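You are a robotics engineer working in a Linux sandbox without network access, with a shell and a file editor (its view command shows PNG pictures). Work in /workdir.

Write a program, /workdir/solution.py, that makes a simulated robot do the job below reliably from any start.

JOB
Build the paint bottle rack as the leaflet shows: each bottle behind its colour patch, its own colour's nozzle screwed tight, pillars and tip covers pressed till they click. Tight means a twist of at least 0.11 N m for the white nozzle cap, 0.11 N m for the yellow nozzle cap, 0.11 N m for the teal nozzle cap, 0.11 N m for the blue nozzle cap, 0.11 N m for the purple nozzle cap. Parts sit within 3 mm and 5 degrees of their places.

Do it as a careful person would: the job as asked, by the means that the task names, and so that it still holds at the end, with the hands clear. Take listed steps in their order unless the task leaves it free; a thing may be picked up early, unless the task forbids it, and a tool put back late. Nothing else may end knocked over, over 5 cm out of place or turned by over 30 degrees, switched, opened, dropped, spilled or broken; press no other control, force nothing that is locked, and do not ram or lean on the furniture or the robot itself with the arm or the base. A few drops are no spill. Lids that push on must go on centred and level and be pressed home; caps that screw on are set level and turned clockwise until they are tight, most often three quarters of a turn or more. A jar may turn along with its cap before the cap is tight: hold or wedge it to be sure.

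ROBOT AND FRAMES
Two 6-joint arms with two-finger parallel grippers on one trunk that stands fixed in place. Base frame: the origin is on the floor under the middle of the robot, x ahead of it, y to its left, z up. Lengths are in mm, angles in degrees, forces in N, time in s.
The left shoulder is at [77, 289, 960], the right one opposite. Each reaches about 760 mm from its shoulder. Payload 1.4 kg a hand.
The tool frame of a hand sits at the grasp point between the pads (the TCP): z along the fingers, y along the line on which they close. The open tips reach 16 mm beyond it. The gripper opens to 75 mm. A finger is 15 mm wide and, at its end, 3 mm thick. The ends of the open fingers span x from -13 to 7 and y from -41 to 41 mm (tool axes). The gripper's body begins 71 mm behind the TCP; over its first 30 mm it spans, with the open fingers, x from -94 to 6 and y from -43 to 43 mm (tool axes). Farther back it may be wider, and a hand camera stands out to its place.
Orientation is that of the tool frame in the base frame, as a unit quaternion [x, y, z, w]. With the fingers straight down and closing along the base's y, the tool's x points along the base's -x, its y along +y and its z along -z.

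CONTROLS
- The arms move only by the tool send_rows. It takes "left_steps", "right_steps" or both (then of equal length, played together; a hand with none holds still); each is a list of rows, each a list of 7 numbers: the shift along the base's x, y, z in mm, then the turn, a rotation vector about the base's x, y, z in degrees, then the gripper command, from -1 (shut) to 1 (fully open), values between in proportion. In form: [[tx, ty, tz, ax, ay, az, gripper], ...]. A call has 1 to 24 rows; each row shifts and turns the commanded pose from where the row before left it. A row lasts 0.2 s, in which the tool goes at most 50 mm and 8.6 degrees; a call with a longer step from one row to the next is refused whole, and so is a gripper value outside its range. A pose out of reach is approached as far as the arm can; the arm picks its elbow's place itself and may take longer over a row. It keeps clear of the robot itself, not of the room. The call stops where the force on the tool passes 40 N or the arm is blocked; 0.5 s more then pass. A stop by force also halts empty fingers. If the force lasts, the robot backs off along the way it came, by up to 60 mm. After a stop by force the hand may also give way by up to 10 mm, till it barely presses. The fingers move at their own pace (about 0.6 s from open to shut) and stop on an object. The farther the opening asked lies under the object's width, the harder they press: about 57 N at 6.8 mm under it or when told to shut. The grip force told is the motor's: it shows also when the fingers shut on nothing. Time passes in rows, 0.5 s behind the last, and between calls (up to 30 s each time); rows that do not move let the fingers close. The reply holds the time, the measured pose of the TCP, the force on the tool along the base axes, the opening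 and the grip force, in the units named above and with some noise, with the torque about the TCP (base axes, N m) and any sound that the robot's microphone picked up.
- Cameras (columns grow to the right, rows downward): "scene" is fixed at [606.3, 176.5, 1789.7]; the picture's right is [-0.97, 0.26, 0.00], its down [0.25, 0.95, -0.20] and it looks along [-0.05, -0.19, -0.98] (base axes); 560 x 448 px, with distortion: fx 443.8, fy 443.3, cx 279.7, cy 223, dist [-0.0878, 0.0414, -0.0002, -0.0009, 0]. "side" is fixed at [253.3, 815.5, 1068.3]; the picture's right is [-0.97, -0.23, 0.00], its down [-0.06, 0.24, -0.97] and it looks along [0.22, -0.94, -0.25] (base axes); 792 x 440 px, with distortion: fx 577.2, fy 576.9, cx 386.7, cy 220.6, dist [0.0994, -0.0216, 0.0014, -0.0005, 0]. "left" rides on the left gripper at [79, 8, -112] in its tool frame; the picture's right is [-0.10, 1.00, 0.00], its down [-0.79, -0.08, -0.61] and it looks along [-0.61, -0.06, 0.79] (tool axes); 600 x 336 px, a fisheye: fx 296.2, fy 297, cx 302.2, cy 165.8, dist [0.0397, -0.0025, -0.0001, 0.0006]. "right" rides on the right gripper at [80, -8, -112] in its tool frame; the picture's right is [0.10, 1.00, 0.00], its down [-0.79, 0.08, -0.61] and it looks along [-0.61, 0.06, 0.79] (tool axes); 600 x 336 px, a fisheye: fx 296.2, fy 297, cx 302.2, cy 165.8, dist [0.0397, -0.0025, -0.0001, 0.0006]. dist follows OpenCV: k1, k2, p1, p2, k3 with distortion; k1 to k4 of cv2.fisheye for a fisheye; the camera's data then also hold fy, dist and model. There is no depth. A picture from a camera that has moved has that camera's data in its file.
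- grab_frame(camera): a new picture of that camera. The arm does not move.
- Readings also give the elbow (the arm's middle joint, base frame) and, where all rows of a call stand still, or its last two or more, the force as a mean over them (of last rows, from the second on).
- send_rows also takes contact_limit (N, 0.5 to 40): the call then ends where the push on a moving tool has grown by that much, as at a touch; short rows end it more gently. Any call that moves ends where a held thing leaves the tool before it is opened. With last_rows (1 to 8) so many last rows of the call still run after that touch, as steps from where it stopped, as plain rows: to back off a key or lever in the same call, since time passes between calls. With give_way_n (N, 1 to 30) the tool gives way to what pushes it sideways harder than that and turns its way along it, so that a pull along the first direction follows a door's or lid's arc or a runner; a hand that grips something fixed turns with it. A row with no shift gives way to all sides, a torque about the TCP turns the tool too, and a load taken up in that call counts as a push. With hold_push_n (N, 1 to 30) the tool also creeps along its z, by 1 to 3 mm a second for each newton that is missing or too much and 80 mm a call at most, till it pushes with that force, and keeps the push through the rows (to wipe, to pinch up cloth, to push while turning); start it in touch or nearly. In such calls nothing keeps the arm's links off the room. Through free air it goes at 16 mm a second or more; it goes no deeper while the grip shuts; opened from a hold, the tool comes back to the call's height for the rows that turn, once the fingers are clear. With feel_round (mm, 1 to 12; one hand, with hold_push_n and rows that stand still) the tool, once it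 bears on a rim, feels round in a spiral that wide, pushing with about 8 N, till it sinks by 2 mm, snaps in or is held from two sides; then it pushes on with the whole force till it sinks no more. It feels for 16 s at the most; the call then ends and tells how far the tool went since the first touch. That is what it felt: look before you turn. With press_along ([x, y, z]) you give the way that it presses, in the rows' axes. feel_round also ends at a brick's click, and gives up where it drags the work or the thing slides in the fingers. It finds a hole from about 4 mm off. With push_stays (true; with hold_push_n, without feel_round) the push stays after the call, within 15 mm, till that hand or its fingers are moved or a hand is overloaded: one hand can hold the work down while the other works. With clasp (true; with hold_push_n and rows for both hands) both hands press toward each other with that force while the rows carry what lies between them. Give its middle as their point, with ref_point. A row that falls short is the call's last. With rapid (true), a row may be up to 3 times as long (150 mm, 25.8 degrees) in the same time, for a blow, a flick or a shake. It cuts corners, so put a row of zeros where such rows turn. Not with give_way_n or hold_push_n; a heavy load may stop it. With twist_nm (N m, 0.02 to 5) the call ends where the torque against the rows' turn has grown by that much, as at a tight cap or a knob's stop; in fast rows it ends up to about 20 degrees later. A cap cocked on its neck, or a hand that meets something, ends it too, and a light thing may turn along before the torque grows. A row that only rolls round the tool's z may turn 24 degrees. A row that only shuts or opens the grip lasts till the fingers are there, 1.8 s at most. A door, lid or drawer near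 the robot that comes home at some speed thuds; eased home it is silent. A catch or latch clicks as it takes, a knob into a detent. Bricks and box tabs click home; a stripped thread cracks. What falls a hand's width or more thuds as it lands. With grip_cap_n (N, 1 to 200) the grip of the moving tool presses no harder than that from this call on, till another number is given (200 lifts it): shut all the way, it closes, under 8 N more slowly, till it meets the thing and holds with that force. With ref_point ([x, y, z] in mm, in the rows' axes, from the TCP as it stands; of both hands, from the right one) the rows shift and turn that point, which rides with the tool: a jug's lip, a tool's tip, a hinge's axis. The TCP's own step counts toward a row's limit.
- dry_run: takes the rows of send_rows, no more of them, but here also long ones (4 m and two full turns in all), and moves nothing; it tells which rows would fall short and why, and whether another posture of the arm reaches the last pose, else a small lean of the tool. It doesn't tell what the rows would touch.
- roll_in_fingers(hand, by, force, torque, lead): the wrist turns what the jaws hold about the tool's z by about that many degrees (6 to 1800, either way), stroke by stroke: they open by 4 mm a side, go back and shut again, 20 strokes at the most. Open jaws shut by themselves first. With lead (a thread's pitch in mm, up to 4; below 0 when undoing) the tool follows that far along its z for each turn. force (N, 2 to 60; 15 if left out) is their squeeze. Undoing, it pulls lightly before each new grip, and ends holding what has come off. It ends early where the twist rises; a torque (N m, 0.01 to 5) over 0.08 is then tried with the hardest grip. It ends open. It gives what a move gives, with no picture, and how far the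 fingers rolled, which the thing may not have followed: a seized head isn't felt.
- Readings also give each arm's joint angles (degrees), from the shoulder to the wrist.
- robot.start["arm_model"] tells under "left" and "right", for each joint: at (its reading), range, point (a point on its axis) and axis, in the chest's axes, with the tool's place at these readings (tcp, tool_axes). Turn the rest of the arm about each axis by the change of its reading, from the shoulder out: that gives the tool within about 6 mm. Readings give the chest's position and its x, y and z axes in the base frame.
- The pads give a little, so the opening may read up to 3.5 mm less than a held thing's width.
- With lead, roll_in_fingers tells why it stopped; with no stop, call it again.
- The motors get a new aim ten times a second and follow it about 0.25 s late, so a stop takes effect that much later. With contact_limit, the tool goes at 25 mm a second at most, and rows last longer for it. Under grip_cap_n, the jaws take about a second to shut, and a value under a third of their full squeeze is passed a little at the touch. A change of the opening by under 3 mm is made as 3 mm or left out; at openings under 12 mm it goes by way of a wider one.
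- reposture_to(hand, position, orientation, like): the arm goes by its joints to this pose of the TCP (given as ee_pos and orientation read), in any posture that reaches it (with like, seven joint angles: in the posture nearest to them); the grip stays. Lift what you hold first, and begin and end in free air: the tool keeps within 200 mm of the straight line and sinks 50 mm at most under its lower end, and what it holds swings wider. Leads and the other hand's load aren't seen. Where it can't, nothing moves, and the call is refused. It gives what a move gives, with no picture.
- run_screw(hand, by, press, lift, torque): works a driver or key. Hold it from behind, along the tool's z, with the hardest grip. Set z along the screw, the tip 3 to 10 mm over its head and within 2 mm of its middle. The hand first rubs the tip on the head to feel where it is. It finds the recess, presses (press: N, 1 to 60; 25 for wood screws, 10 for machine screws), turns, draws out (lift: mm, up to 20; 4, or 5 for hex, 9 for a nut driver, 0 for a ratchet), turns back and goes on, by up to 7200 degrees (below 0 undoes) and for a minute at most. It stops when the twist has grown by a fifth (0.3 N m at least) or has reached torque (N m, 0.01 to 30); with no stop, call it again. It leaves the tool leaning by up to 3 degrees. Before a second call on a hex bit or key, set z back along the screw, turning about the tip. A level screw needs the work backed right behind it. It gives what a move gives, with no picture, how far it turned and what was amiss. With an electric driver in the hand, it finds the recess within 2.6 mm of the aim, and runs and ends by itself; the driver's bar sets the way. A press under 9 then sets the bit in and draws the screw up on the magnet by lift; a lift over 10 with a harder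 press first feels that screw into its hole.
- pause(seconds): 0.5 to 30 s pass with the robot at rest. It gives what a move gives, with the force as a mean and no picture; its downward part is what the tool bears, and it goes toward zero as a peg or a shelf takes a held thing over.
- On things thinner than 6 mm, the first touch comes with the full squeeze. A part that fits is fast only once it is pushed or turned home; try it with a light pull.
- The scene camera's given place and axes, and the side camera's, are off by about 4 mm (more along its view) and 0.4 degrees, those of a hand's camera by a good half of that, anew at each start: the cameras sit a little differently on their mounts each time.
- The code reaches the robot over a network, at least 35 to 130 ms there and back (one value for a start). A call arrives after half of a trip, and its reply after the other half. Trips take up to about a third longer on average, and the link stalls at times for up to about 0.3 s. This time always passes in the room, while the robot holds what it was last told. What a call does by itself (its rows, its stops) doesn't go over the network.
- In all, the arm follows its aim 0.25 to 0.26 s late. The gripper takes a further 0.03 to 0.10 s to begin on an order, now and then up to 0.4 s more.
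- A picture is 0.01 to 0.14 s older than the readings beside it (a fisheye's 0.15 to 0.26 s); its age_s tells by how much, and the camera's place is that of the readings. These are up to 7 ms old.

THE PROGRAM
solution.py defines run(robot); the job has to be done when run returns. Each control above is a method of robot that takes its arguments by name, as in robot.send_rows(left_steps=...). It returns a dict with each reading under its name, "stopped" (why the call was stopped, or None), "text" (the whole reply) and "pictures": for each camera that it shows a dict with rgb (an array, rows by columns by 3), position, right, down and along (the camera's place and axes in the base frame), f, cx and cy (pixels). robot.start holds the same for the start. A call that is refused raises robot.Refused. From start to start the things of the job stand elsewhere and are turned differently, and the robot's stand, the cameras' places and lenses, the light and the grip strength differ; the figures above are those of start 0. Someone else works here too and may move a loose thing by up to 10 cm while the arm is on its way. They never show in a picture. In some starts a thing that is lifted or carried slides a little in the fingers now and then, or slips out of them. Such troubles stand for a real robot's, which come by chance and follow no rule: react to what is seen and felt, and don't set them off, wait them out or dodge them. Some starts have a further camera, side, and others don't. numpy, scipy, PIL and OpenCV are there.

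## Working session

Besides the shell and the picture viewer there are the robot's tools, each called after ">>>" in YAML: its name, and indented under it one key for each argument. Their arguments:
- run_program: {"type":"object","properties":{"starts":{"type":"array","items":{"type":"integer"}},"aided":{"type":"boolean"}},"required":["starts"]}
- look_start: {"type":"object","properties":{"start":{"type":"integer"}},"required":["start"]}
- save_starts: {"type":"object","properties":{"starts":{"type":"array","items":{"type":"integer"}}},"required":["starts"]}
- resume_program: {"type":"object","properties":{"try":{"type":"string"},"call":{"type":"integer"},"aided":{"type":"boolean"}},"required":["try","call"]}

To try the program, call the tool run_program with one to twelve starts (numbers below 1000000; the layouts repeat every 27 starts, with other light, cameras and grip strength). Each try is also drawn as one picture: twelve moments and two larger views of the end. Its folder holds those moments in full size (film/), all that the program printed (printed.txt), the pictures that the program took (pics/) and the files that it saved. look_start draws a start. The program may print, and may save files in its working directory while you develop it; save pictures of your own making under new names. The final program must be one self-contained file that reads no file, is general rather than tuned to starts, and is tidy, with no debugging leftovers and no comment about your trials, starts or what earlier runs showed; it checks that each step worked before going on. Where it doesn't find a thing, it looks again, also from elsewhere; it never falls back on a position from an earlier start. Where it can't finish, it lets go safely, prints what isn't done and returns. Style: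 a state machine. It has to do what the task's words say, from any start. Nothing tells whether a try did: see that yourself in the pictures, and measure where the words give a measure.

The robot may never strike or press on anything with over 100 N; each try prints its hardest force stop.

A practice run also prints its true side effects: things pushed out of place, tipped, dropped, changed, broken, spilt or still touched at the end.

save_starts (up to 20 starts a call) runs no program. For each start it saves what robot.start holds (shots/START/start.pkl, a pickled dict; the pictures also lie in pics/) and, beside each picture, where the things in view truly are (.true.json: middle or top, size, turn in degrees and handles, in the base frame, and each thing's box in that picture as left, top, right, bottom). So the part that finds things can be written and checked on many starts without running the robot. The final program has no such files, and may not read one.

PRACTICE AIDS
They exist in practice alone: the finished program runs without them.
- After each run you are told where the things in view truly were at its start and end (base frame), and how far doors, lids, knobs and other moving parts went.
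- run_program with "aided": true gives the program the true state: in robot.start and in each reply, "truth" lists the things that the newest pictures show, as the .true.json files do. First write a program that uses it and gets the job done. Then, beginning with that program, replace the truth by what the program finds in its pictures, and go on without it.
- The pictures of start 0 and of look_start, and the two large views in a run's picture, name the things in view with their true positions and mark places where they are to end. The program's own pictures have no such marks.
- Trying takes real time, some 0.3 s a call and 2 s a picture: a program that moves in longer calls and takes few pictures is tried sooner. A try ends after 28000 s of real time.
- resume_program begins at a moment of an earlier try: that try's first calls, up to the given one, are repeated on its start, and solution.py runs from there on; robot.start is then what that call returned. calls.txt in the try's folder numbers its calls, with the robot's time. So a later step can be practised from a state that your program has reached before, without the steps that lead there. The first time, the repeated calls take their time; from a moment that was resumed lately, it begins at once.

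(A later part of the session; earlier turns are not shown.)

View /workdir/dev/v/m.png

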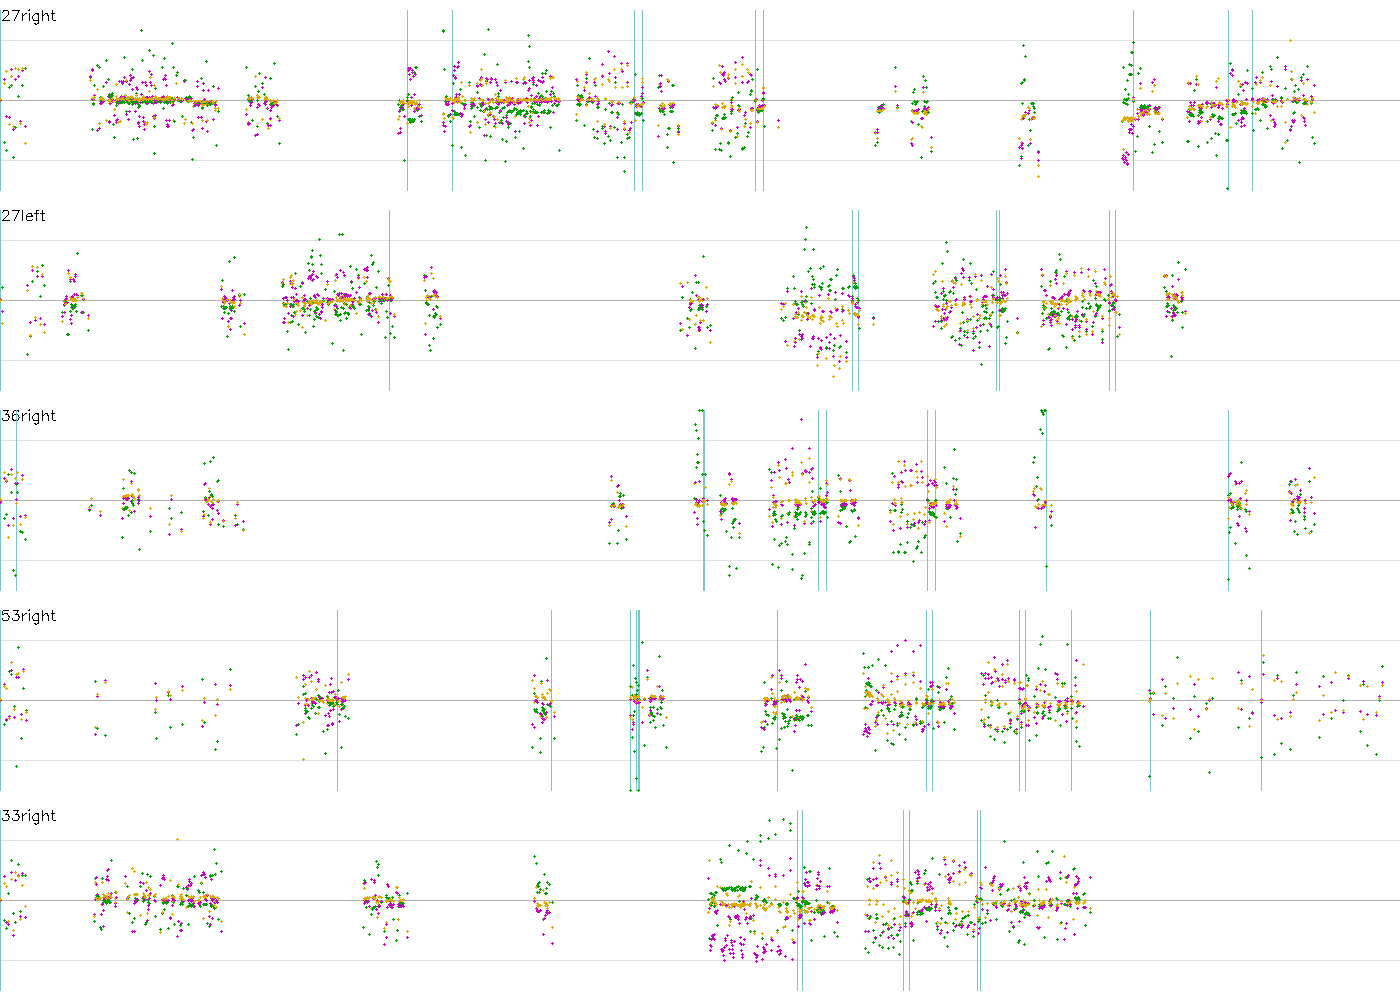

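```bash
cd /workdir; ls; ls dev dev/src; wc -l dev/src/*; cat solution.py; cat dev/src/a_geometry.py dev/src/aa_belief.py dev/src/b_kinematics.py
```

```text
dev
pics
runs
shots
solution.py
start0
dev:
__pycache__
a1.py
a2.py
a3.py
a4.py
a5.py
a6.py
a7.py
a8.py
b1.py
b2.py
b3.py
b4.py
b5.py
b6.py
b7.py
b8.py
ba.pkl
ba.py
bench.pkl
build.py
c1.py
c2.py
c3.py
c4.py
calib.pkl
cam.py
col.py
d1.py
d2.py
d3.pkl
d3.py
d4.py
d5.py
d6.py
d7.py
d8.py
e1.py
e2.py
e3.py
e4.py
exp.py
exp2.py
explore.py
explore2.py
f1.py
f2.py
f3.py
f4.py
f5.py
f6.py
g1.py
g2.py
g3.py
g4.py
groups.pkl
h1.py
h2.py
h3.py
h4.py
h5.py
i1.py
i2.py
i3.py
i4.py
i5.py
i6.py
i7.py
i8.py
joined.py
kin.py
lay
lib.py
m.py
montage.py
obs.pkl
old
rec.py
record.py
replay.py
seg.sh
src
trace.py
v
views.pkl
vis.py
vm.py
vp.py

dev/src:
a_geometry.py
aa_belief.py
b_kinematics.py
c_arm.py
d_shapes.py
e_parts.py
f_sight.py
g_kinds.py
gg_table.py
h_plans.py
j_hands.py
k_fitting.py
m_job.py
   117 dev/src/a_geometry.py
    68 dev/src/aa_belief.py
   158 dev/src/b_kinematics.py
   196 dev/src/c_arm.py
    87 dev/src/d_shapes.py
   202 dev/src/e_parts.py
   237 dev/src/f_sight.py
    76 dev/src/g_kinds.py
   212 dev/src/gg_table.py
   267 dev/src/h_plans.py
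   232 dev/src/j_hands.py
   163 dev/src/k_fitting.py
   136 dev/src/m_job.py
  2151 total
exec(open('/workdir/dev/trace.py').read())
exec(open('/workdir/dev/record.py').read())
def run(robot): start(Recorder(robot))
import contextlib
import copy
import itertools
import re

import cv2
import numpy as np
from scipy.spatial.transform import Rotation

UP = np.array([0.0, 0.0, 1.0])


def unit(v):
    v = np.asarray(v, float)
    return v / (np.linalg.norm(v, axis=-1, keepdims=True) + 1e-12)


def turn(w):
    """Rotation matrix of a rotation vector in degrees."""
    return Rotation.from_rotvec(np.asarray(w, float), degrees=True).as_matrix()


def turn_of(R):
    return Rotation.from_matrix(R).as_rotvec(degrees=True)


def about(axis, angle):
    """Rotation matrices about coordinate axis 0, 1 or 2, for any array of angles."""
    a = np.radians(angle)
    c, s = np.cos(a), np.sin(a)
    i, j = (axis + 1) % 3, (axis + 2) % 3
    R = np.zeros(np.shape(a) + (3, 3))
    R[..., axis, axis] = 1
    R[..., i, i] = R[..., j, j] = c
    R[..., j, i], R[..., i, j] = s, -s
    return R


def heading(v):
    return np.degrees(np.arctan2(v[..., 1], v[..., 0]))


def toward(azimuth):
    return about(2, azimuth)[:, 0]


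def wrap(angle, period=360.0):
    return (angle + period / 2) % period - period / 2


def angle_between(a, b):
    return float(np.degrees(np.arccos(np.clip(unit(a) @ unit(b), -1, 1))))


def swing(a, b):
    """The smallest rotation that takes direction a to direction b."""
    return turn(unit(np.cross(a, b)) * angle_between(a, b))


class Pose:
    """A rigid placement, or an array of them: position p and rotation R."""

    def __init__(self, p=(0, 0, 0), R=None):
        self.p = np.array(p, float)
        self.R = np.eye(3) if R is None else np.array(R, float)

    def __matmul__(self, other):
        return Pose(self.p + (self.R @ other.p[..., None])[..., 0], self.R @ other.R)

    def __call__(self, points):
        p = self.p if self.p.ndim == 1 else self.p[..., None, :]
        return np.asarray(points, float) @ np.swapaxes(self.R, -1, -2) + p

    def __getitem__(self, index):
        return Pose(self.p[index], self.R[index])

    def inv(self):
        back = np.swapaxes(self.R, -1, -2)
        return Pose(-(back @ self.p[..., None])[..., 0], back)

    def shifted(self, d):
        return Pose(self.p + d, self.R)

    def turned(self, R, centre):
        return Pose(centre + R @ (self.p - centre), R @ self.R)

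    def nudged(self, x):
        return Pose(self.p + x[:3], turn(x[3:6]) @ self.R)

    def to(self, other):
        """The nudge that leads to the other pose."""
        return np.r_[other.p - self.p, turn_of(other.R @ self.R.T)]


def spin(angle):
    """Poses turned about the upright axis."""
    return Pose(np.zeros(np.shape(angle) + (3,)), about(2, angle))


def stepped(x):
    """The poses reached by small steps: three shifts in mm, then three turns in degrees."""
    return Pose((turn(x[..., 3:] / 2) @ x[..., :3, None])[..., 0], turn(x[..., 3:]))


def carry(pose):
    """The matrix that tells a small step of a frame in the axes in which its pose is given."""
    return np.block([[pose.R, np.radians(np.cross(pose.p, pose.R.T).T)], [np.zeros((3, 3)), pose.R]])


def scatter(pose, spreads, axes):
    """The covariance of a frame's steps, from spreads along and about other axes."""
    root = carry(pose.inv() @ axes) * spreads
    return root @ root.T


def lattice(*axes):
    return [g.ravel() for g in np.meshgrid(*axes, indexing="ij")]
class Belief:
    """A Kalman filter over the poses of all frames and the errors of the arms."""

    def __init__(self):
        self.frames, self.covariance = [], np.zeros((0, 0))

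    def enrol(self, frame, size):
        self.frames.append(frame)
        self.covariance = np.pad(self.covariance, (0, size))
        return slice(len(self.covariance) - size, len(self.covariance))

    def sensitivity(self, frame, observer=None):
        """How each unknown moves a frame as seen from another one."""
        H, back = np.zeros((6, len(self.covariance))), frame.pose.inv()
        for sign, link in ((1, frame), (-1, observer)):
            while link is not None:
                H[:, link.slot] += sign * carry(back @ link.pose) @ link.motion()
                link = link.parent
        return H

    def between(self, frame, observer=None):
        H = self.sensitivity(frame, observer)
        return H @ self.covariance @ H.T

    def update(self, frame, observer, information, pull, trust=True):
        """Take in a measurement of a frame from an observer; without trust only the estimates move."""
        H = self.sensitivity(frame, observer)
        shared = self.covariance @ H.T
        gain = shared @ np.linalg.inv(np.eye(6) + information @ H @ shared)
        if trust:
            gained = gain @ information @ shared.T
            self.covariance -= (gained + gained.T) / 2
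        change = gain @ pull
        for other in self.frames:
            other.adjust(change[other.slot])


class Frame:
    """A frame that rides on its parent, or stands in the room, at a pose that is known only roughly."""

    def __init__(self, belief, local, parent=None, spreads=0.0, size=6):
        self.belief, self.local, self.parent = belief, local, parent
        self.slot = belief.enrol(self, size)
        self.restart(np.eye(size) * np.square(spreads))

    @property
    def pose(self):
        return self.local if self.parent is None else self.parent.pose @ self.local

    def motion(self):
        return np.eye(6)

    def adjust(self, change):
        if change.any():
            self.local = self.local @ stepped(change)

    def restart(self, covariance):
        everything = self.belief.covariance
        everything[self.slot] = everything[:, self.slot] = 0
        everything[self.slot, self.slot] = covariance

    def take_after(self, source, parent=None):
        """Take over the present pose of a frame, with all that is known of it, and ride on the parent from now on."""
        H, everything = self.belief.sensitivity(source, parent), self.belief.covariance
        self.local, self.parent = source.pose if parent is None else parent.pose.inv() @ source.pose, parent
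        shared = H @ everything
        everything[self.slot], everything[:, self.slot] = shared, shared.T
        everything[self.slot, self.slot] = shared @ H.T
SIDE = {"left": 1.0, "right": -1.0}
JOINT_RANGE = np.array([[-148, 173], [-88, 118], [21, 175], [-88, 88], [2, 178], [-118, 118]], float)
LINKS = np.array([[20, 0, 0], [0, 0, 264], [245, 0, 60], [74, 0, 0], [0, 0, 0], [166.3, 0, -44]], float)
LINK_MASS = np.array([0, 1.4, 1.0, 0.45, 0.4, 0.7])
LINK_CENTRE = np.array([[0, 0, 0], [0, 0, 132], [122, 0, 30], [37, 0, 0], [30, 0, 0], [90, 0, 0]], float)
FLANGE = np.array([[0, 0, 1], [0, 1, 0], [-1, 0, 0]], float)
STIFFNESS = np.array([1.4, 1.4, 1.4, 0.175, 0.175, 0.175])  # N m a degree
FRICTION = np.array([0.23, 1.2, 0.65, 0.6, 0.55, 0.55])  # degrees by which a command has to lead a joint to move it
GEAR_PLAY = 0.16


def hand_rotation(azimuth, lean, roll=0.0):
    """Fingers leaning from straight down toward the azimuth, the camera on the lower side."""
    return about(2, azimuth) @ about(1, 90 - lean) @ about(0, roll) @ FLANGE


def shoulder(hand):
    return np.array([60.0, 300.0 * SIDE[hand], 960.0])


def chain(hand, q):
    """Origins, frames and axes of the six joints and the tool's place, for any array of joint vectors."""
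    s = SIDE[hand]
    q = np.asarray(q, float)
    p = np.broadcast_to(shoulder(hand), q.shape[:-1] + (3,))
    R = np.eye(3)
    origins, frames, axes = [], [], []
    for j, (axis, sign, zero) in enumerate(((2, -s, 0), (1, 1, 0), (1, 1, 90), (1, 1, 0), (2, s, 90), (0, -s, 0))):
        R = R @ about(axis, sign * (q[..., j] - zero))
        origins.append(p)
        frames.append(R)
        axes.append(sign * R[..., axis])
        p = p + R @ LINKS[j]
    return np.stack(origins, -2), np.stack(frames, -3), np.stack(axes, -2), p, R @ FLANGE


def forward(hand, q):
    return Pose(*chain(hand, q)[3:])


def jacobian(hand, q, point=None):
    """Shift (mm) and turn (degrees) at the point for one degree of each joint."""
    origins, _, axes, tcp, _ = chain(hand, q)
    arms = (tcp if point is None else point) - origins
    return np.vstack([np.cross(axes, arms).T * np.pi / 180, axes.T])


def gravity_torque(hand, q):
    origins, frames, axes, _, _ = chain(hand, q)
    centres = origins + np.einsum("...jab,jb->...ja", frames, LINK_CENTRE)
    mass = LINK_MASS[::-1].cumsum()[::-1]
    moment = np.flip(np.flip(centres * LINK_MASS[:, None], -2).cumsum(-2), -2) - origins * mass[:, None]
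    return (axes * np.cross(moment, -0.00981 * UP)).sum(-1)


def inverse(hand, pose):
    """Joint angles for any array of tool poses; the elbow reads below its range where the arm is too short."""
    s = SIDE[hand]
    wrist = pose.p - 44 * pose.R[..., 0] - 166.3 * pose.R[..., 2] - shoulder(hand)
    azimuth = heading(wrist)
    local = about(2, -azimuth) @ pose.R
    yaw = np.degrees(np.arcsin(np.clip(local[..., 1, 2], -1, 1)))
    pitch = wrap(np.degrees(np.arctan2(-local[..., 2, 2], local[..., 0, 2])) - 90) + 90
    roll = np.degrees(np.arctan2(-local[..., 1, 0], local[..., 1, 1]))
    out = np.hypot(wrist[..., 0], wrist[..., 1]) - 20 - 74 * np.cos(np.radians(pitch))
    up = wrist[..., 2] + 74 * np.sin(np.radians(pitch))
    upper, fore = 264.0, np.hypot(245, 60)
    bend = np.arccos(np.clip((out * out + up * up - upper * upper - fore * fore) / (2 * upper * fore), -1, 1))
    q1 = np.degrees(np.arctan2(out, up) - np.arctan2(fore * np.sin(bend), upper + fore * np.cos(bend)))
    q2 = np.degrees(bend + np.arctan2(60, 245))
    return np.stack([-s * azimuth, q1, q2, pitch - q1 - q2 + 90, 90 + s * yaw, s * roll], -1)


def joint_margin(q):
    return np.minimum(q - JOINT_RANGE[:, 0], JOINT_RANGE[:, 1] - q).min(-1)


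def freedom(q):
    """How far the arm is from its limits: degrees for the joints, millimetres of spare reach for the elbow."""
    spare = 515.5 - 516.2 * np.cos(np.radians(q[..., 2] - 13.8) / 2)
    return np.minimum(np.minimum(joint_margin(q), spare), 76 - abs(q[..., 4] - 90))


def read_joints(reply, hand):
    """Joint angles refined with the finer readings of the tool's pose."""
    q = np.array(reply[hand + "_joint angles"], float)[[0, 1, 3, 4, 5, 6]]
    tool = forward(hand, q)
    R = Rotation.from_quat(reply[hand + "_orientation"]).as_matrix()
    weight = np.array([20.0] * 3 + [20.0] * 3)
    miss = np.r_[reply[hand + "_ee_pos"] - tool.p, turn_of(R @ tool.R.T)] * weight
    A = np.vstack([jacobian(hand, q) * weight[:, None], 30 * np.eye(6)])
    return q + np.linalg.lstsq(A, np.r_[miss, np.zeros(6)], rcond=None)[0]


class ArmModel(Frame):
    """The tool's true frame for given joint readings, and the camera that rides on it.

    Each joint has an error of its zero, a give under load, play in its gears, and a rest that drifts with the posture.
    """

    EXPECTED = np.array([[0] * 6, [0.06, 0.05, 0.045, 0.38, 0.5, 0.4], [0.14, 0.01, 0.01, 0.01, 0.02, 0.02], [0] * 6])
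    SPREADS = np.array([[1, 3, 3, 3, 3, 3], [0.03, 0.02, 0.025, 0.1, 0.15, 0.15], [0.03, 0.02, 0.02, 0.02, 0.02, 0.02],
                        [0.08, 0.08, 0.08, 0.12, 0.12, 0.12]])
    FOOT_SPREADS = [12, 12, 12, 2, 2, 2]
    MOUNT_SPREADS = [1.2, 1.2, 2.5, 0.2, 0.2, 0.2]

    def __init__(self, belief, hand):
        s = SIDE[hand]
        self.hand, self.errors = hand, self.EXPECTED.copy()
        self.q, self.play, self.strain = np.zeros((3, 6))
        foot = Frame(belief, Pose(shoulder(hand)), None, self.FOOT_SPREADS)
        super().__init__(belief, Pose(), foot, self.SPREADS.ravel(), self.SPREADS.size)
        view = np.array([[-0.0975 * s, -0.7873, -0.6089], [0.9953, -0.077 * s, -0.0597 * s], [0, -0.6118, 0.791]])
        self.mount = Pose([79.5, 7.7 * s, -112.4], Rotation.from_matrix(view).as_matrix())
        self.camera = Frame(belief, self.mount, self, self.MOUNT_SPREADS)

    def causes(self, q, strain):
        return np.stack(np.broadcast_arrays(1.0, gravity_torque(self.hand, q) - strain, self.play, 1.0), -2)

    def bend(self, q, strain=0.0):
        """True joint angles less their readings, when the motors push with this much torque beyond the arm's weight."""
        return (self.causes(q, strain) * self.errors).sum(-2)

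    def from_foot(self, q, strain=0.0):
        return forward(self.hand, q + self.bend(q, strain)).shifted(-shoulder(self.hand))

    def tools(self, q):
        return self.parent.pose @ self.from_foot(q)

    def joints(self, pose):
        """Joint readings at which the tool truly has this pose."""
        bent = inverse(self.hand, (self.parent.pose.inv() @ pose).shifted(shoulder(self.hand)))
        return bent - self.bend(bent - self.errors[0])

    def lost_motion(self, way):
        """How far each motor has to turn the given way before its link follows."""
        return self.errors[2] * (way + abs(way) * self.play)

    def stand(self, q, strain, last_way=0.0):
        """Take new readings; the farther the joints went, the less is known of the drift."""
        went = abs(q - self.q)
        kept = np.exp(-np.linalg.norm(went) / 40 - np.minimum(went, 0.2))
        drift, covariance = np.arange(self.slot.stop - 6, self.slot.stop), self.belief.covariance
        covariance[drift] *= kept[:, None]
        covariance[:, drift] *= kept
        covariance[drift, drift] += (1 - kept ** 2) * self.SPREADS[-1] ** 2
        self.errors[-1] *= kept
        self.play = np.where(last_way, -last_way, np.clip(self.play - (q - self.q) / GEAR_PLAY, -1, 1))
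        self.q, self.strain = q, strain
        self.local = self.from_foot(q, strain)

    def motion(self):
        J = np.kron(np.eye(2), self.local.R.T) @ jacobian(self.hand, self.q + self.bend(self.q))
        return np.hstack([J * cause for cause in self.causes(self.q, self.strain)])

    def adjust(self, change):
        self.errors = self.errors + change.reshape(-1, 6)
        self.local = self.from_foot(self.q, self.strain)
```

```bash
cd /workdir; cat dev/src/c_arm.py dev/src/d_shapes.py dev/src/e_parts.py
```

```text
class Trouble(Exception):
    """A step did not work out; the state machine decides what to do next."""


class Arm:
    """Moves one arm along true poses, allowing for the friction in its soft joints."""

    def __init__(self, robot, belief, hand):
        self.robot, self.hand = robot, hand
        self.model = ArmModel(belief, hand)
        self.command, self.bias = read_joints(robot.start, hand), np.zeros(6)
        self.weight = 0.0
        self.asked_opening = self.held_width = 75.0
        self.has_clicked = False
        self.read(robot.start)

    @property
    def q(self):
        return self.model.q

    @property
    def pose(self):
        return self.model.pose

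    @property
    def opening(self):
        return self.reply[self.hand + "_grip_width"]

    @property
    def grip(self):
        return float(np.clip(self.asked_opening / 37.5 - 1, -1, 1))

    @property
    def is_holding(self):
        return self.grip == -1 and self.opening > 0.5 * self.held_width

    @property
    def azimuth(self):
        return wrap(heading(self.pose.R[:, 1]) - 90)

    def read(self, reply):
        self.reply, q = reply, read_joints(reply, self.hand)
        self.model.stand(q, STIFFNESS * (self.command - q))
        self.has_clicked |= bool(re.search(r"heard:.*(snap|click)", reply["text"]))
        return reply

    def rows(self, rows, **options):
        """Send rows; tells whether a twist that was asked for ended them. Any other stop is a trouble."""
        for i in range(0, len(rows), 24):
            stopped = self.read(self.robot.send_rows(**{self.hand + "_steps": rows[i:i + 24]}, **options))["stopped"]
            if stopped:
                self.resync()
                if "twist_nm" not in options or "torque" not in stopped:
                    raise Trouble(stopped)
                return True
        return False

    def still(self, count):
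        return [[0.0] * 6 + [self.grip]] * count

    def drive(self, commands, rest=1, **options):
        """Send joint commands, one to a row."""
        rows = []
        for q in np.clip(commands, JOINT_RANGE[:, 0] + 0.5, JOINT_RANGE[:, 1] - 0.5):
            for parts in itertools.count(1):
                poses = forward(self.hand, np.linspace(self.command, q, parts + 1))
                steps = np.array([poses[i].to(poses[i + 1]) for i in range(parts)])
                if (np.linalg.norm(steps.reshape(-1, 2, 3), axis=2) < [48, 8.4]).all():
                    break
            rows += [step + [self.grip] for step in steps.tolist()]
            self.command = q
        return self.rows(rows + self.still(rest), **options)

    def resync(self):
        """Put the command where the arm stands."""
        tool = forward(self.hand, self.q)
        self.command = self.q
        with contextlib.suppress(self.robot.Refused):
            self.read(self.robot.reposture_to(hand=self.hand, position=tool.p.tolist(), like=self.reply[self.hand + "_joint angles"],
                                              orientation=Rotation.from_matrix(tool.R).as_quat().tolist()))

    def settle(self):
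        for _ in range(6):
            before = self.q
            self.read(self.robot.pause(seconds=0.5))
            if abs(self.q - before).max() < 0.15:
                break

    def spring(self, q, force, point=(0, 0, 0)):
        """How far the command has to lie beyond the joints for a force at a point of the tool."""
        J = jacobian(self.hand, q, forward(self.hand, q)(point))
        return np.degrees(J[:3].T @ force) / 1000 / STIFFNESS

    def aim(self, q, way):
        """The command that brings each joint to q from the given way; way 0 leaves it at rest."""
        return q + self.bias + way * FRICTION + self.model.lost_motion(way) + self.spring(q, self.weight * UP)

    def relax(self):
        self.drive([self.aim(self.q, 0)], rest=0)

    def follow(self, path, rest=1, is_free=True, **options):
        """Go along joint readings, one to a row. In free air, learn from how far the joints trail their command."""
        commands, anchor, way = [], self.q, np.zeros(6)
        went_far = np.ptp(np.vstack([self.q, path]), axis=0) > 0.8
        for q in path:
            moving = abs(q - anchor) > 0.12
            way, anchor = np.where(moving, np.sign(q - anchor), way), np.where(moving, q, anchor)
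            commands.append(self.aim(q, way))
        if self.drive(commands, rest, **options):
            return True
        self.model.stand(self.q, self.model.strain, way * went_far)
        if is_free and rest:
            excess = self.command - self.aim(self.q, way)
            self.bias = np.clip(self.bias + 0.2 * went_far * np.clip(excess, -0.6, 0.6), -0.6, 0.6)
            if (abs(self.command - self.q) > FRICTION + 1.8).any():
                self.resync()
        return False

    def move(self, goal, step=25.0, **options):
        """Go along a straight line of the tool."""
        start = self.pose
        way = start.to(goal)
        count = 1 + int(max(np.linalg.norm(way[:3]) / step, np.linalg.norm(way[3:]) / 6))
        shares = np.outer(np.arange(1, count + 1) / count, way)
        path = self.model.joints(Pose(start.p + shares[:, :3], turn(shares[:, 3:]) @ start.R))
        if joint_margin(path[-1]) < 0.5:
            raise Trouble("out of reach")
        self.follow(path, **options)

    def rise(self, height):
        """Go straight up, or as far up as the joints allow."""
        path = self.model.joints(Pose(self.pose.p + np.outer(np.arange(height, 0, -10)[::-1], UP), self.pose.R))
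        self.follow(np.clip(path, JOINT_RANGE[:, 0] + 1, JOINT_RANGE[:, 1] - 1), rest=2)

    def miss(self, held, goal):
        """How far a frame that rides with the tool is from the goal, and how each joint changes that."""
        nominal = forward(self.hand, self.q)
        J = jacobian(self.hand, self.q, nominal(held.p))
        return (self.pose @ held).to(goal), np.kron(np.eye(2), self.pose.R @ nominal.R.T) @ J

    def correction(self, held, goal, weights, gap, tolerance):
        """The turns of as few joints as may be, after which the shoulder alone can lower a held frame through the gap onto the goal."""
        miss, J = self.miss(held, goal)
        weights = np.r_[1, 1, 1, weights]
        A, b = J * weights[:, None], miss * weights
        for joints, allowed in (([1], tolerance), ([1, 3, 4, 5], 0.7 * tolerance), (range(6), np.inf)):
            need = np.zeros(6)
            need[joints] = np.linalg.solve(A[:, joints].T @ A[:, joints] + 0.02 * np.eye(len(joints)), A[:, joints].T @ b)
            if np.linalg.norm(A @ need - b) < allowed:
                break
        need[1] += gap / J[2, 1]
        effect = np.linalg.norm(A - np.outer(A[:, 1], A[:, 1] @ A) / (A[:, 1] @ A[:, 1]), axis=0)
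        effect[1] = 0.5 * tolerance * abs(J[2, 1]) / max(0.5 * gap, 2)
        return need * (abs(need) * effect > 0.5 * tolerance)

    def line_up(self, *target):
        """Inch the joints till no correction is needed."""
        extra, last = np.zeros(6), np.zeros(6)
        for _ in range(10):
            need = self.correction(*target)
            way = np.sign(need)
            if not way.any():
                break
            extra, before = np.where(way == last, extra, 0), self.q
            self.drive([self.aim(self.q + need + way * extra, way)])
            extra, last = np.where(way * (self.q - before) < 0.08, extra + 0.15, 0), way

    def dip(self, held, goal, beyond):
        """Move a held frame with the shoulder alone, to the goal's height and some way beyond."""
        miss, J = self.miss(held, goal)
        angle, shoulder_only = (miss[2] - beyond) / J[2, 1], np.eye(6)[1]
        angles = np.linspace(0, angle, 2 + int(abs(miss[2] - beyond) / 3))[1:]
        self.drive([self.aim(self.q + a * shoulder_only, np.sign(angle) * shoulder_only) for a in angles])

    def lower(self, held, goal):
        """Bring a held frame to the goal's height with the shoulder alone."""
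        for attempt in range(5):
            if -1.2 < self.miss(held, goal)[0][2] < 2.2:
                break
            self.dip(held, goal, 0.6 * attempt - 0.6)

    def press(self, goal, point, force):
        """Aim at the goal and push down on a point of the tool with this force, without leaning the hand."""
        q = self.model.joints(goal)
        push = 1.07 * self.spring(q, -force * UP, point)
        self.drive(np.linspace(self.command, self.aim(q, np.tanh(push) / 2) + push, 4)[1:], rest=2)

    def set_opening(self, width, force=200):
        self.asked_opening = width
        self.rows(self.still(1), grip_cap_n=force)

    def solids(self):
        origins = chain(self.hand, self.q)[0]
        links = [Solid(Pose((a + b) / 2, swing(UP, b - a)), [50, 50, np.linalg.norm(b - a) / 2 + 40], True)
                 for a, b in (origins[1:3], origins[2:4])]
        return links + [box(-94, 100, -50, 50, -240, 16).at(self.pose)]
TABLE = 720.0
FINGER = np.array([  # z, x of the sloping edge, thickness
    [16, -4, 3], [12, -8, 3.5], [8, -12, 4.5], [4, -15.5, 5.5], [0, -19, 6.5], [-6, -25, 8], [-13, -33, 10],
    [-21, -43, 12.5], [-30, -55, 16], [-41, -70, 20], [-54, -92, 26], [-62, -92, 26]], float)
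FINGER_EDGE = 6.5


class Solid:
    """A box or an upright cylinder, by its centre and half sizes."""

    def __init__(self, pose, half, is_round=False):
        self.pose, self.half, self.is_round = pose, np.array(half, float), is_round
        self.size = np.sqrt(self.half @ self.half)

    def at(self, pose):
        return Solid(pose @ self.pose, self.half, self.is_round)

    def distance(self, points):
        local = abs((points - self.pose.p) @ self.pose.R)
        if self.is_round:
            local[..., 0], local[..., 1] = np.hypot(local[..., 0], local[..., 1]), -1e3
        d = local - self.half
        return np.sqrt((np.maximum(d, 0) ** 2).sum(-1)) + np.minimum(d.max(-1), 0)

    def corners(self):
        ring = about(2, np.arange(0, 360, 30))[:, :, 0] if self.is_round else np.array([[1, 1, 0], [1, -1, 0], [-1, 1, 0], [-1, -1, 0]])
        return self.pose(np.vstack([ring - UP, ring + UP]) * self.half)

    def hides(self, points, eye, margin):
        """Which points lie behind the solid, grown by the margin, as seen from the eye."""
        start = (points - self.pose.p) @ self.pose.R
        way = (eye - points) @ self.pose.R + 1e-9
        half = self.half + margin
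        low, high = np.sort([(-half - start) / way, (half - start) / way], axis=0)
        enter, leave = low.max(-1), high.min(-1)
        if self.is_round:
            a, b = (way[:, :2] ** 2).sum(1), (way[:, :2] * start[:, :2]).sum(1)
            root = np.sqrt(np.maximum(b * b - a * ((start[:, :2] ** 2).sum(1) - half[0] ** 2), 0))
            enter, leave = np.maximum(enter, (-b - root) / a), np.minimum(leave, (-b + root) / a)
        return (leave > np.maximum(enter, 0)) & (enter < 1)


def box(x0, x1, y0, y1, z0, z1):
    return Solid(Pose([(x0 + x1) / 2, (y0 + y1) / 2, (z0 + z1) / 2]), [(x1 - x0) / 2, (y1 - y0) / 2, (z1 - z0) / 2])


def cylinder(radius, z0, z1, x=0.0, y=0.0):
    return Solid(Pose([x, y, (z0 + z1) / 2]), [radius, radius, (z1 - z0) / 2], True)


def finger_points(opening):
    """Points on both fingers, in tool axes."""
    points = []
    for z, back, thick in FINGER:
        for x in np.linspace(back, FINGER_EDGE, 3 if z > 6 else 4 if z > -25 else 6):
            points += [[x, s * (opening / 2 + t), z] for s in (-1, 1) for t in (0, thick)]
    return np.array(points)


def body_balls(hand):
    """Balls (x, y, z, radius) that fill the gripper's body, its motors and its camera, in tool axes."""
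    y = 8.3 * SIDE[hand]
    balls = [[x, v, -74.5, 13] for x in np.linspace(-84, -4, 6) for v in np.linspace(-33, 33, 5)]
    balls += [[-44, 0, z, 31] for z in (-100, -125, -150, -172)] + [[-83, 0, -97, 18]]
    balls += [[x, y / 2, -124, 8] for x in range(-10, 80, 11)] + [[86.2, y, -121.1, 12]]
    balls += [[86.2 + dx, y + dy, -121.1 + dz, 2] for dy in (-11, 11) for dx, dz in ((15, 2), (-15, -2), (2, -15), (-2, 15))]
    return np.array(balls, float)


def link_balls(hand, q):
    """Balls round the wrist motors and the forearm, in the base frame."""
    origins, frames, _, _, _ = chain(hand, q)
    elbow, pitch, yaw = origins[..., 2, :], origins[..., 3, :], origins[..., 4, :]
    centres = [yaw + 70 * frames[..., 3, :, 2], pitch + 30 * frames[..., 3, :, 2]]
    centres += [pitch + t * (elbow - pitch) for t in (0, 0.2, 0.4, 0.6, 0.8, 1)]
    return np.stack(centres, -2), np.array([40, 45] + [48] * 6, float)


def gaps(points, solids, limit=30.0, radii=0.0):
    """Smallest gap to the solids for each set of balls (points: sets by balls by 3)."""
    gap, radii = np.full(len(points), limit), np.broadcast_to(radii, points.shape[1])
    for solid in solids:
        reach = abs(solid.pose.R) @ solid.half + limit
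        near = (abs(points - solid.pose.p) < reach + radii[:, None]).all(-1)
        sets, balls = np.nonzero(near)
        np.minimum.at(gap, sets, solid.distance(points[sets, balls]) - radii[balls])
    return gap
COLOURS = ("white", "yellow", "teal", "blue", "purple")
PAINT = {"white": (200, 200, 200), "yellow": (195, 165, 30), "teal": (25, 145, 155), "blue": (45, 90, 175),
         "purple": (95, 65, 160), "dark": (55, 55, 62)}
TINTS = COLOURS + ("dark", "wood", "pale", "bare", "hollow")
ANY, SKIP = np.zeros(3), np.full(3, np.nan)
LIGHTER = unit([1, 1, 1])
X, Y = np.eye(3)[:2]

BASE_TOP = 742.6
SLOTS = dict(zip(COLOURS, (120.0, 60.0, 0.0, -60.0, -120.0)))
STUDS = [np.array([x, y, 0.0]) for x in (18, -18) for y in (161, -161)]
PILLAR_BODY = 42.0
DECK_THICK = 8.0


def leaving(colour):
    """The step in colour on leaving a part of this colour for a light background."""
    step = np.array([200, 195, 185]) - PAINT[colour]
    return ANY if colour == "white" else unit(step - 0.8 * step.mean())


class Shape:
    """The edges and colours that a thing shows and the room that it takes, in its own frame.

    A ridge is a row of: point, direction, the normals of the faces on both sides, the way across,
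    rounding, and the colour steps expected where it is an outline and where both faces show.
    A flank is a row of: point on an upright axis, radius, slope and the expected colour step.
    A spot is a row of: point on the surface, its normal and the number of its tint.
    """

    def __init__(self, solids):
        self.solids = solids
        self.ridges, self.flanks, self.spots = np.zeros((0, 22)), np.zeros((0, 8)), np.zeros((0, 7))

    def add_spots(self, tint, xs, ys, zs, normal=UP, copies=1):
        """A grid of spots, and copies of it turned evenly about the upright axis."""
        points = np.array(list(itertools.product(xs, ys, zs)), float)
        for R in about(2, np.arange(copies) * 360 / copies):
            rest = np.tile(np.r_[R @ unit(normal), TINTS.index(tint)], (len(points), 1))
            self.spots = np.vstack([self.spots, np.hstack([points @ R.T, rest])])
        return self

    def add_ridges(self, points, along, face, other, across, rounding=0.0, outline=SKIP, crease=SKIP):
        columns = [np.broadcast_to(c, points.shape) for c in (points, along, face, other, across, outline, crease)]
        self.ridges = np.vstack([self.ridges, np.hstack(columns + [np.full((len(points), 1), rounding)])])

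    def add_line(self, a, b, spacing, *faces, **steps):
        a, b = np.array(a, float), np.array(b, float)
        count = max(2, int(np.linalg.norm(b - a) / spacing))
        self.add_ridges(a + np.outer((np.arange(count) + 0.5) / count, b - a), unit(b - a), *faces, **steps)

    def add_rectangle(self, centre, half, spacing, wall=1, face=UP, trim=1.0, **steps):
        """A level outline: of a block (wall 1), of a hole (wall -1) or of a print (wall 0)."""
        for out, along in ((X, Y), (-X, Y), (Y, X), (-Y, X)):
            middle, end = centre + out * np.r_[half, 0], along * (np.r_[half, 0] - trim)
            self.add_line(middle - end, middle + end, spacing, face, wall * out if wall else face, (wall or 1) * out, **steps)
        return self

    def add_circle(self, centre, radius, face, other, **steps):
        """Faces are given as (outward, upward) normals."""
        frames = about(2, np.arange(0, 360, 360 / int(10 + 2 * radius)))
        face, other = (frames @ unit([f[0], 0, f[1]]) for f in (face, other))
        self.add_ridges(centre + radius * frames[:, :, 0], frames[:, :, 1], face, other, other - face, **steps)

    def add_turned(self, profile, step, centre=np.zeros(3)):
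        """A body of revolution from (radius, height) points, bottom first."""
        points = np.array([(0, profile[0][1])] + list(profile) + [(0, profile[-1][1])], float)
        runs = np.diff(points, axis=0)
        normals = unit(runs[:, ::-1] * [1, -1])
        for i, (radius, z) in enumerate(points[1:-1]):
            if runs[i, 0] * runs[i + 1, 1] - runs[i, 1] * runs[i + 1, 0] > 0:
                self.add_circle(centre + z * UP, radius, normals[i], normals[i + 1], outline=step)
        for start, run in zip(points, runs):
            count = int(round(run[1] / 2))
            for t in (np.arange(count) + 0.5) / max(count, 1):
                radius, z = start + t * run
                self.flanks = np.vstack([self.flanks, np.r_[centre + z * UP, radius, -run[0] / run[1], step]])
        return self

    def add_hollow(self, radius):
        """The dark opening in the underside of a round part."""
        self.add_circle(np.zeros(3), radius, (0, -1), (0, -1), crease=LIGHTER)
        self.ridges[-int(10 + 2 * radius):, 12:15] = unit(self.ridges[-int(10 + 2 * radius):, :3])
        return self.add_spots("hollow", [0.5 * radius], [0], [0], -UP, 8)

    def at(self, pose):
        """The same shape, without its flanks, as part of another frame."""
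        shape = Shape([solid.at(pose) for solid in self.solids])
        ways = self.ridges[:, 3:15].reshape(-1, 4, 3) @ pose.R.T
        shape.ridges = np.hstack([pose(self.ridges[:, :3]), ways.reshape(-1, 12), self.ridges[:, 15:]])
        shape.spots = np.hstack([pose(self.spots[:, :3]), self.spots[:, 3:6] @ pose.R.T, self.spots[:, 6:]])
        return shape

    def edges(self, eye):
        """Points, directions, outward ways and colour steps of the edges that show from the eye."""
        point, along, face, other, across, outline, crease, rounding = np.split(self.ridges, range(3, 22, 3), 1)
        sight = unit(eye - point)
        front, other_front = (face * sight).sum(1) > 0.02, (other * sight).sum(1) > 0.02
        normal = unit(np.cross(along, sight))
        is_outline = (front != other_front)[:, None]
        normal *= np.sign((normal * np.where(is_outline, face + other, across)).sum(1, keepdims=True))
        step = np.where(is_outline, outline, crease)
        rows = [np.hstack([point + rounding * normal, along, normal, step])[(front | other_front) & ~np.isnan(step[:, 0])]]
        centre, radius, slope, step = np.split(self.flanks, (3, 4, 5), 1)
        sight = eye - centre
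        cosine = (radius - slope * sight[:, 2:]) / (np.hypot(sight[:, :1], sight[:, 1:2]) + 1e-6)
        level = unit(sight * [1, 1, 0])
        for side in (-1, 1):
            out = cosine * level + side * np.sqrt(np.maximum(1 - cosine ** 2, 0)) * np.cross(UP, level)
            rows.append(np.hstack([centre + radius * out, unit(UP - slope * out), out, step])[abs(cosine[:, 0]) < 0.98])
        rows = np.vstack(rows)
        for solid in self.solids:
            rows = rows[~solid.hides(rows[:, :3], eye, -0.3)]
        return np.split(rows, (3, 6, 9), 1)


def base_shape():
    shape = Shape([box(-54.7, 39.4, -177, 177, TABLE - BASE_TOP, -0.6)] + [cylinder(3.6, 0, 10, *stud[:2]) for stud in STUDS])
    shape.add_rectangle([-7.65, 0, -2.1], [45.55, 175.55], 5, rounding=2.1, outline=ANY)
    for colour in COLOURS[1:]:
        shape.add_rectangle([-42.85, 1.0013 * SLOTS[colour] + 0.15, -0.2], [8.4, 26.07], 3.5, wall=0, crease=leaving(colour))
        shape.add_spots(colour, [-48, -38], SLOTS[colour] + np.linspace(-22, 22, 4), [0])
    for stud in STUDS:
        shape.add_turned([(3.88, 0), (3.88, 9.93), (2.48, 11.7)], ANY, stud)
    return shape


def deck_shape():
    bars = [box(-29, 29, y + 21.3, y + 38.7, 0, DECK_THICK) for y in (-120, -60, 0, 60)]
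    rails = [box(x - 3.85, x + 3.85, -174, 174, 0, DECK_THICK) for x in (-25.15, 25.15)]
    shape = Shape(bars + rails + [box(-29, 29, y - 16.35, y + 16.35, 0, DECK_THICK) for y in (-157.65, 157.65)])
    top = DECK_THICK * UP
    shape.add_rectangle(top, [28.85, 174.1], 6, outline=unit([-0.5, 0, 1]), crease=-LIGHTER)
    for y in SLOTS.values():
        shape.add_rectangle(top + y * Y, [21.35, 21.35], 6, wall=-1, trim=2, crease=-LIGHTER)
    for stud in STUDS:
        shape.add_circle(top + stud, 4.6, (0, 1), (-1, 0), crease=-LIGHTER)
    shape.add_spots("wood", [-25, 25], range(-120, 121, 30), [DECK_THICK])
    return shape.add_spots("wood", [-10, 10], [26, 34, 86, 94, 147, 158, 169], [DECK_THICK], copies=2)


def pillar_shape():
    shape = Shape([cylinder(8.85, 0, PILLAR_BODY), cylinder(3.92, PILLAR_BODY, 52.3)])
    shape.add_spots("dark", [7.5], [0], np.linspace(2, 40, 5), X, 10).add_spots("dark", [2], [0], [45, 48, 51], X, 5)
    return shape.add_turned([(8.85, 0), (8.85, PILLAR_BODY), (3.92, PILLAR_BODY), (3.92, 51.85), (2.05, 53.8)], LIGHTER)


def cap_shape(colour):
    shape = Shape([cylinder(15.3, 0, 16.6), cylinder(3, 16.1, 40.7)])
    shape.add_spots(colour, [14], [0], [2, 8, 15], X, 14).add_spots(colour, [10], [0], [17], UP, 8)
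    shape.add_spots(colour, [1.5], [0], [23, 29, 34, 39], X, 5).add_hollow(12.3)
    profile = [(15.3, 0), (15.3, 16.1), (14, 17.9), (5.7, 17.9), (3.27, 30.3), (2.8, 39.7), (1.2, 42.5)]
    return shape.add_turned(profile, leaving(colour))


def cover_shape(colour):
    shape = Shape([cylinder(6.7, 0, 17.8)])
    shape.add_spots(colour, [5.6], [0], np.linspace(1.3, 17, 4), X, 10).add_spots(colour, [3], [0], [18.2], UP, 8).add_hollow(5.0)
    return shape.add_turned([(6.7, 0), (6.7, 17.3), (4.6, 19.2)], leaving(colour))


def bottle_shape(colour):
    """A square bottle with rounded corners and a coloured label all round it."""
    half, rounding, shoulder = 19.5, 4.9, 86
    shape = Shape([box(-18.3, 18.3, -18.3, 18.3, 0, shoulder + 3), cylinder(11.65, shoulder, 108.8)])
    for a, b in ((X, Y), (Y, -X), (-X, -Y), (-Y, X)):
        corner = (half - rounding) * (a + b)
        shape.add_line(corner + 3 * UP, corner + shoulder * UP, 4, a, b, b - a, rounding=rounding, outline=ANY)
        if colour != "white":
            for z, way in ((78.3, UP), (2.5, -UP)):
                middle, end = half * a + z * UP, (half - rounding - 1) * b
                shape.add_line(middle - end, middle + end, 3, a, a, way, crease=leaving(colour))
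    shape.add_rectangle(3.6 * UP, [half - 3.6] * 2, 3, face=-UP, trim=4, rounding=3.6, outline=ANY)
    shape.add_spots("pale" if colour == "white" else colour, [19], [-14, 0, 14], [7, 20, 74], X, 4)
    shape.add_spots("pale", [18], [-13, 0, 13], [87], [1, 0, 1], 4)
    return shape.add_turned([(11.65, 95.8), (11.65, 108.8)], ANY)


def leaflet_shape():
    """The sheet on its stand, known by its outline and by the dark picture of the rack from above."""
    half = 206.6
    face = Shape([box(0, 262, -half, half, -6, 0)])
    face.add_rectangle([131, 0, 0], [131, half], 20, wall=0, crease=ANY)
    face.add_rectangle([56.4, -146.3, 0], [12.1, 45.6], 4, wall=0, crease=LIGHTER)
    face.add_spots("bare", [48, 64], np.linspace(-186, -104, 9), [0]).add_spots("pale", [37, 75], np.linspace(-186, -104, 5), [0])
    face.add_spots("pale", [48, 56, 64], [-201, -196], [0]).add_spots("pale", [12], np.linspace(-200, 200, 9), [0])
    face.add_spots("bare", [12, 24, 36], [-213, 213], [0]).add_spots("pale", [24, 36], [-201, 201], [0])
    shape = face.at(Pose([0, 0, 3.9], about(1, -54.8)))
    shape.solids += [box(8, 40, -half, half, 0, 14), box(40, 125, -half, half, 0, 60)]
    return shape


def fingers_shape():
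    """The outline of the open fingers as the hand's camera sees it."""
    shape = Shape([])
    for side in (Y, -Y):
        outer = np.array([[4.5, 41.55, 14], [6.5, 42.4, -2], [6.5, 47.3, -21]]) * (X + side + UP)
        for a, b in zip(outer, outer[1:]):
            shape.add_line(a, b, 1.5, X, X, side, crease=LIGHTER)
        shape.add_line([-4, 0, 15] + 37.1 * side, [-27, 0, -8] + 38 * side, 2, -side, -side, -X, crease=LIGHTER)
        shape.add_line([5.2, 0, 16] + 38.2 * side, [5.2, 0, 16] + 39.2 * side, 0.2, X, X, UP, crease=LIGHTER)
    return shape
```

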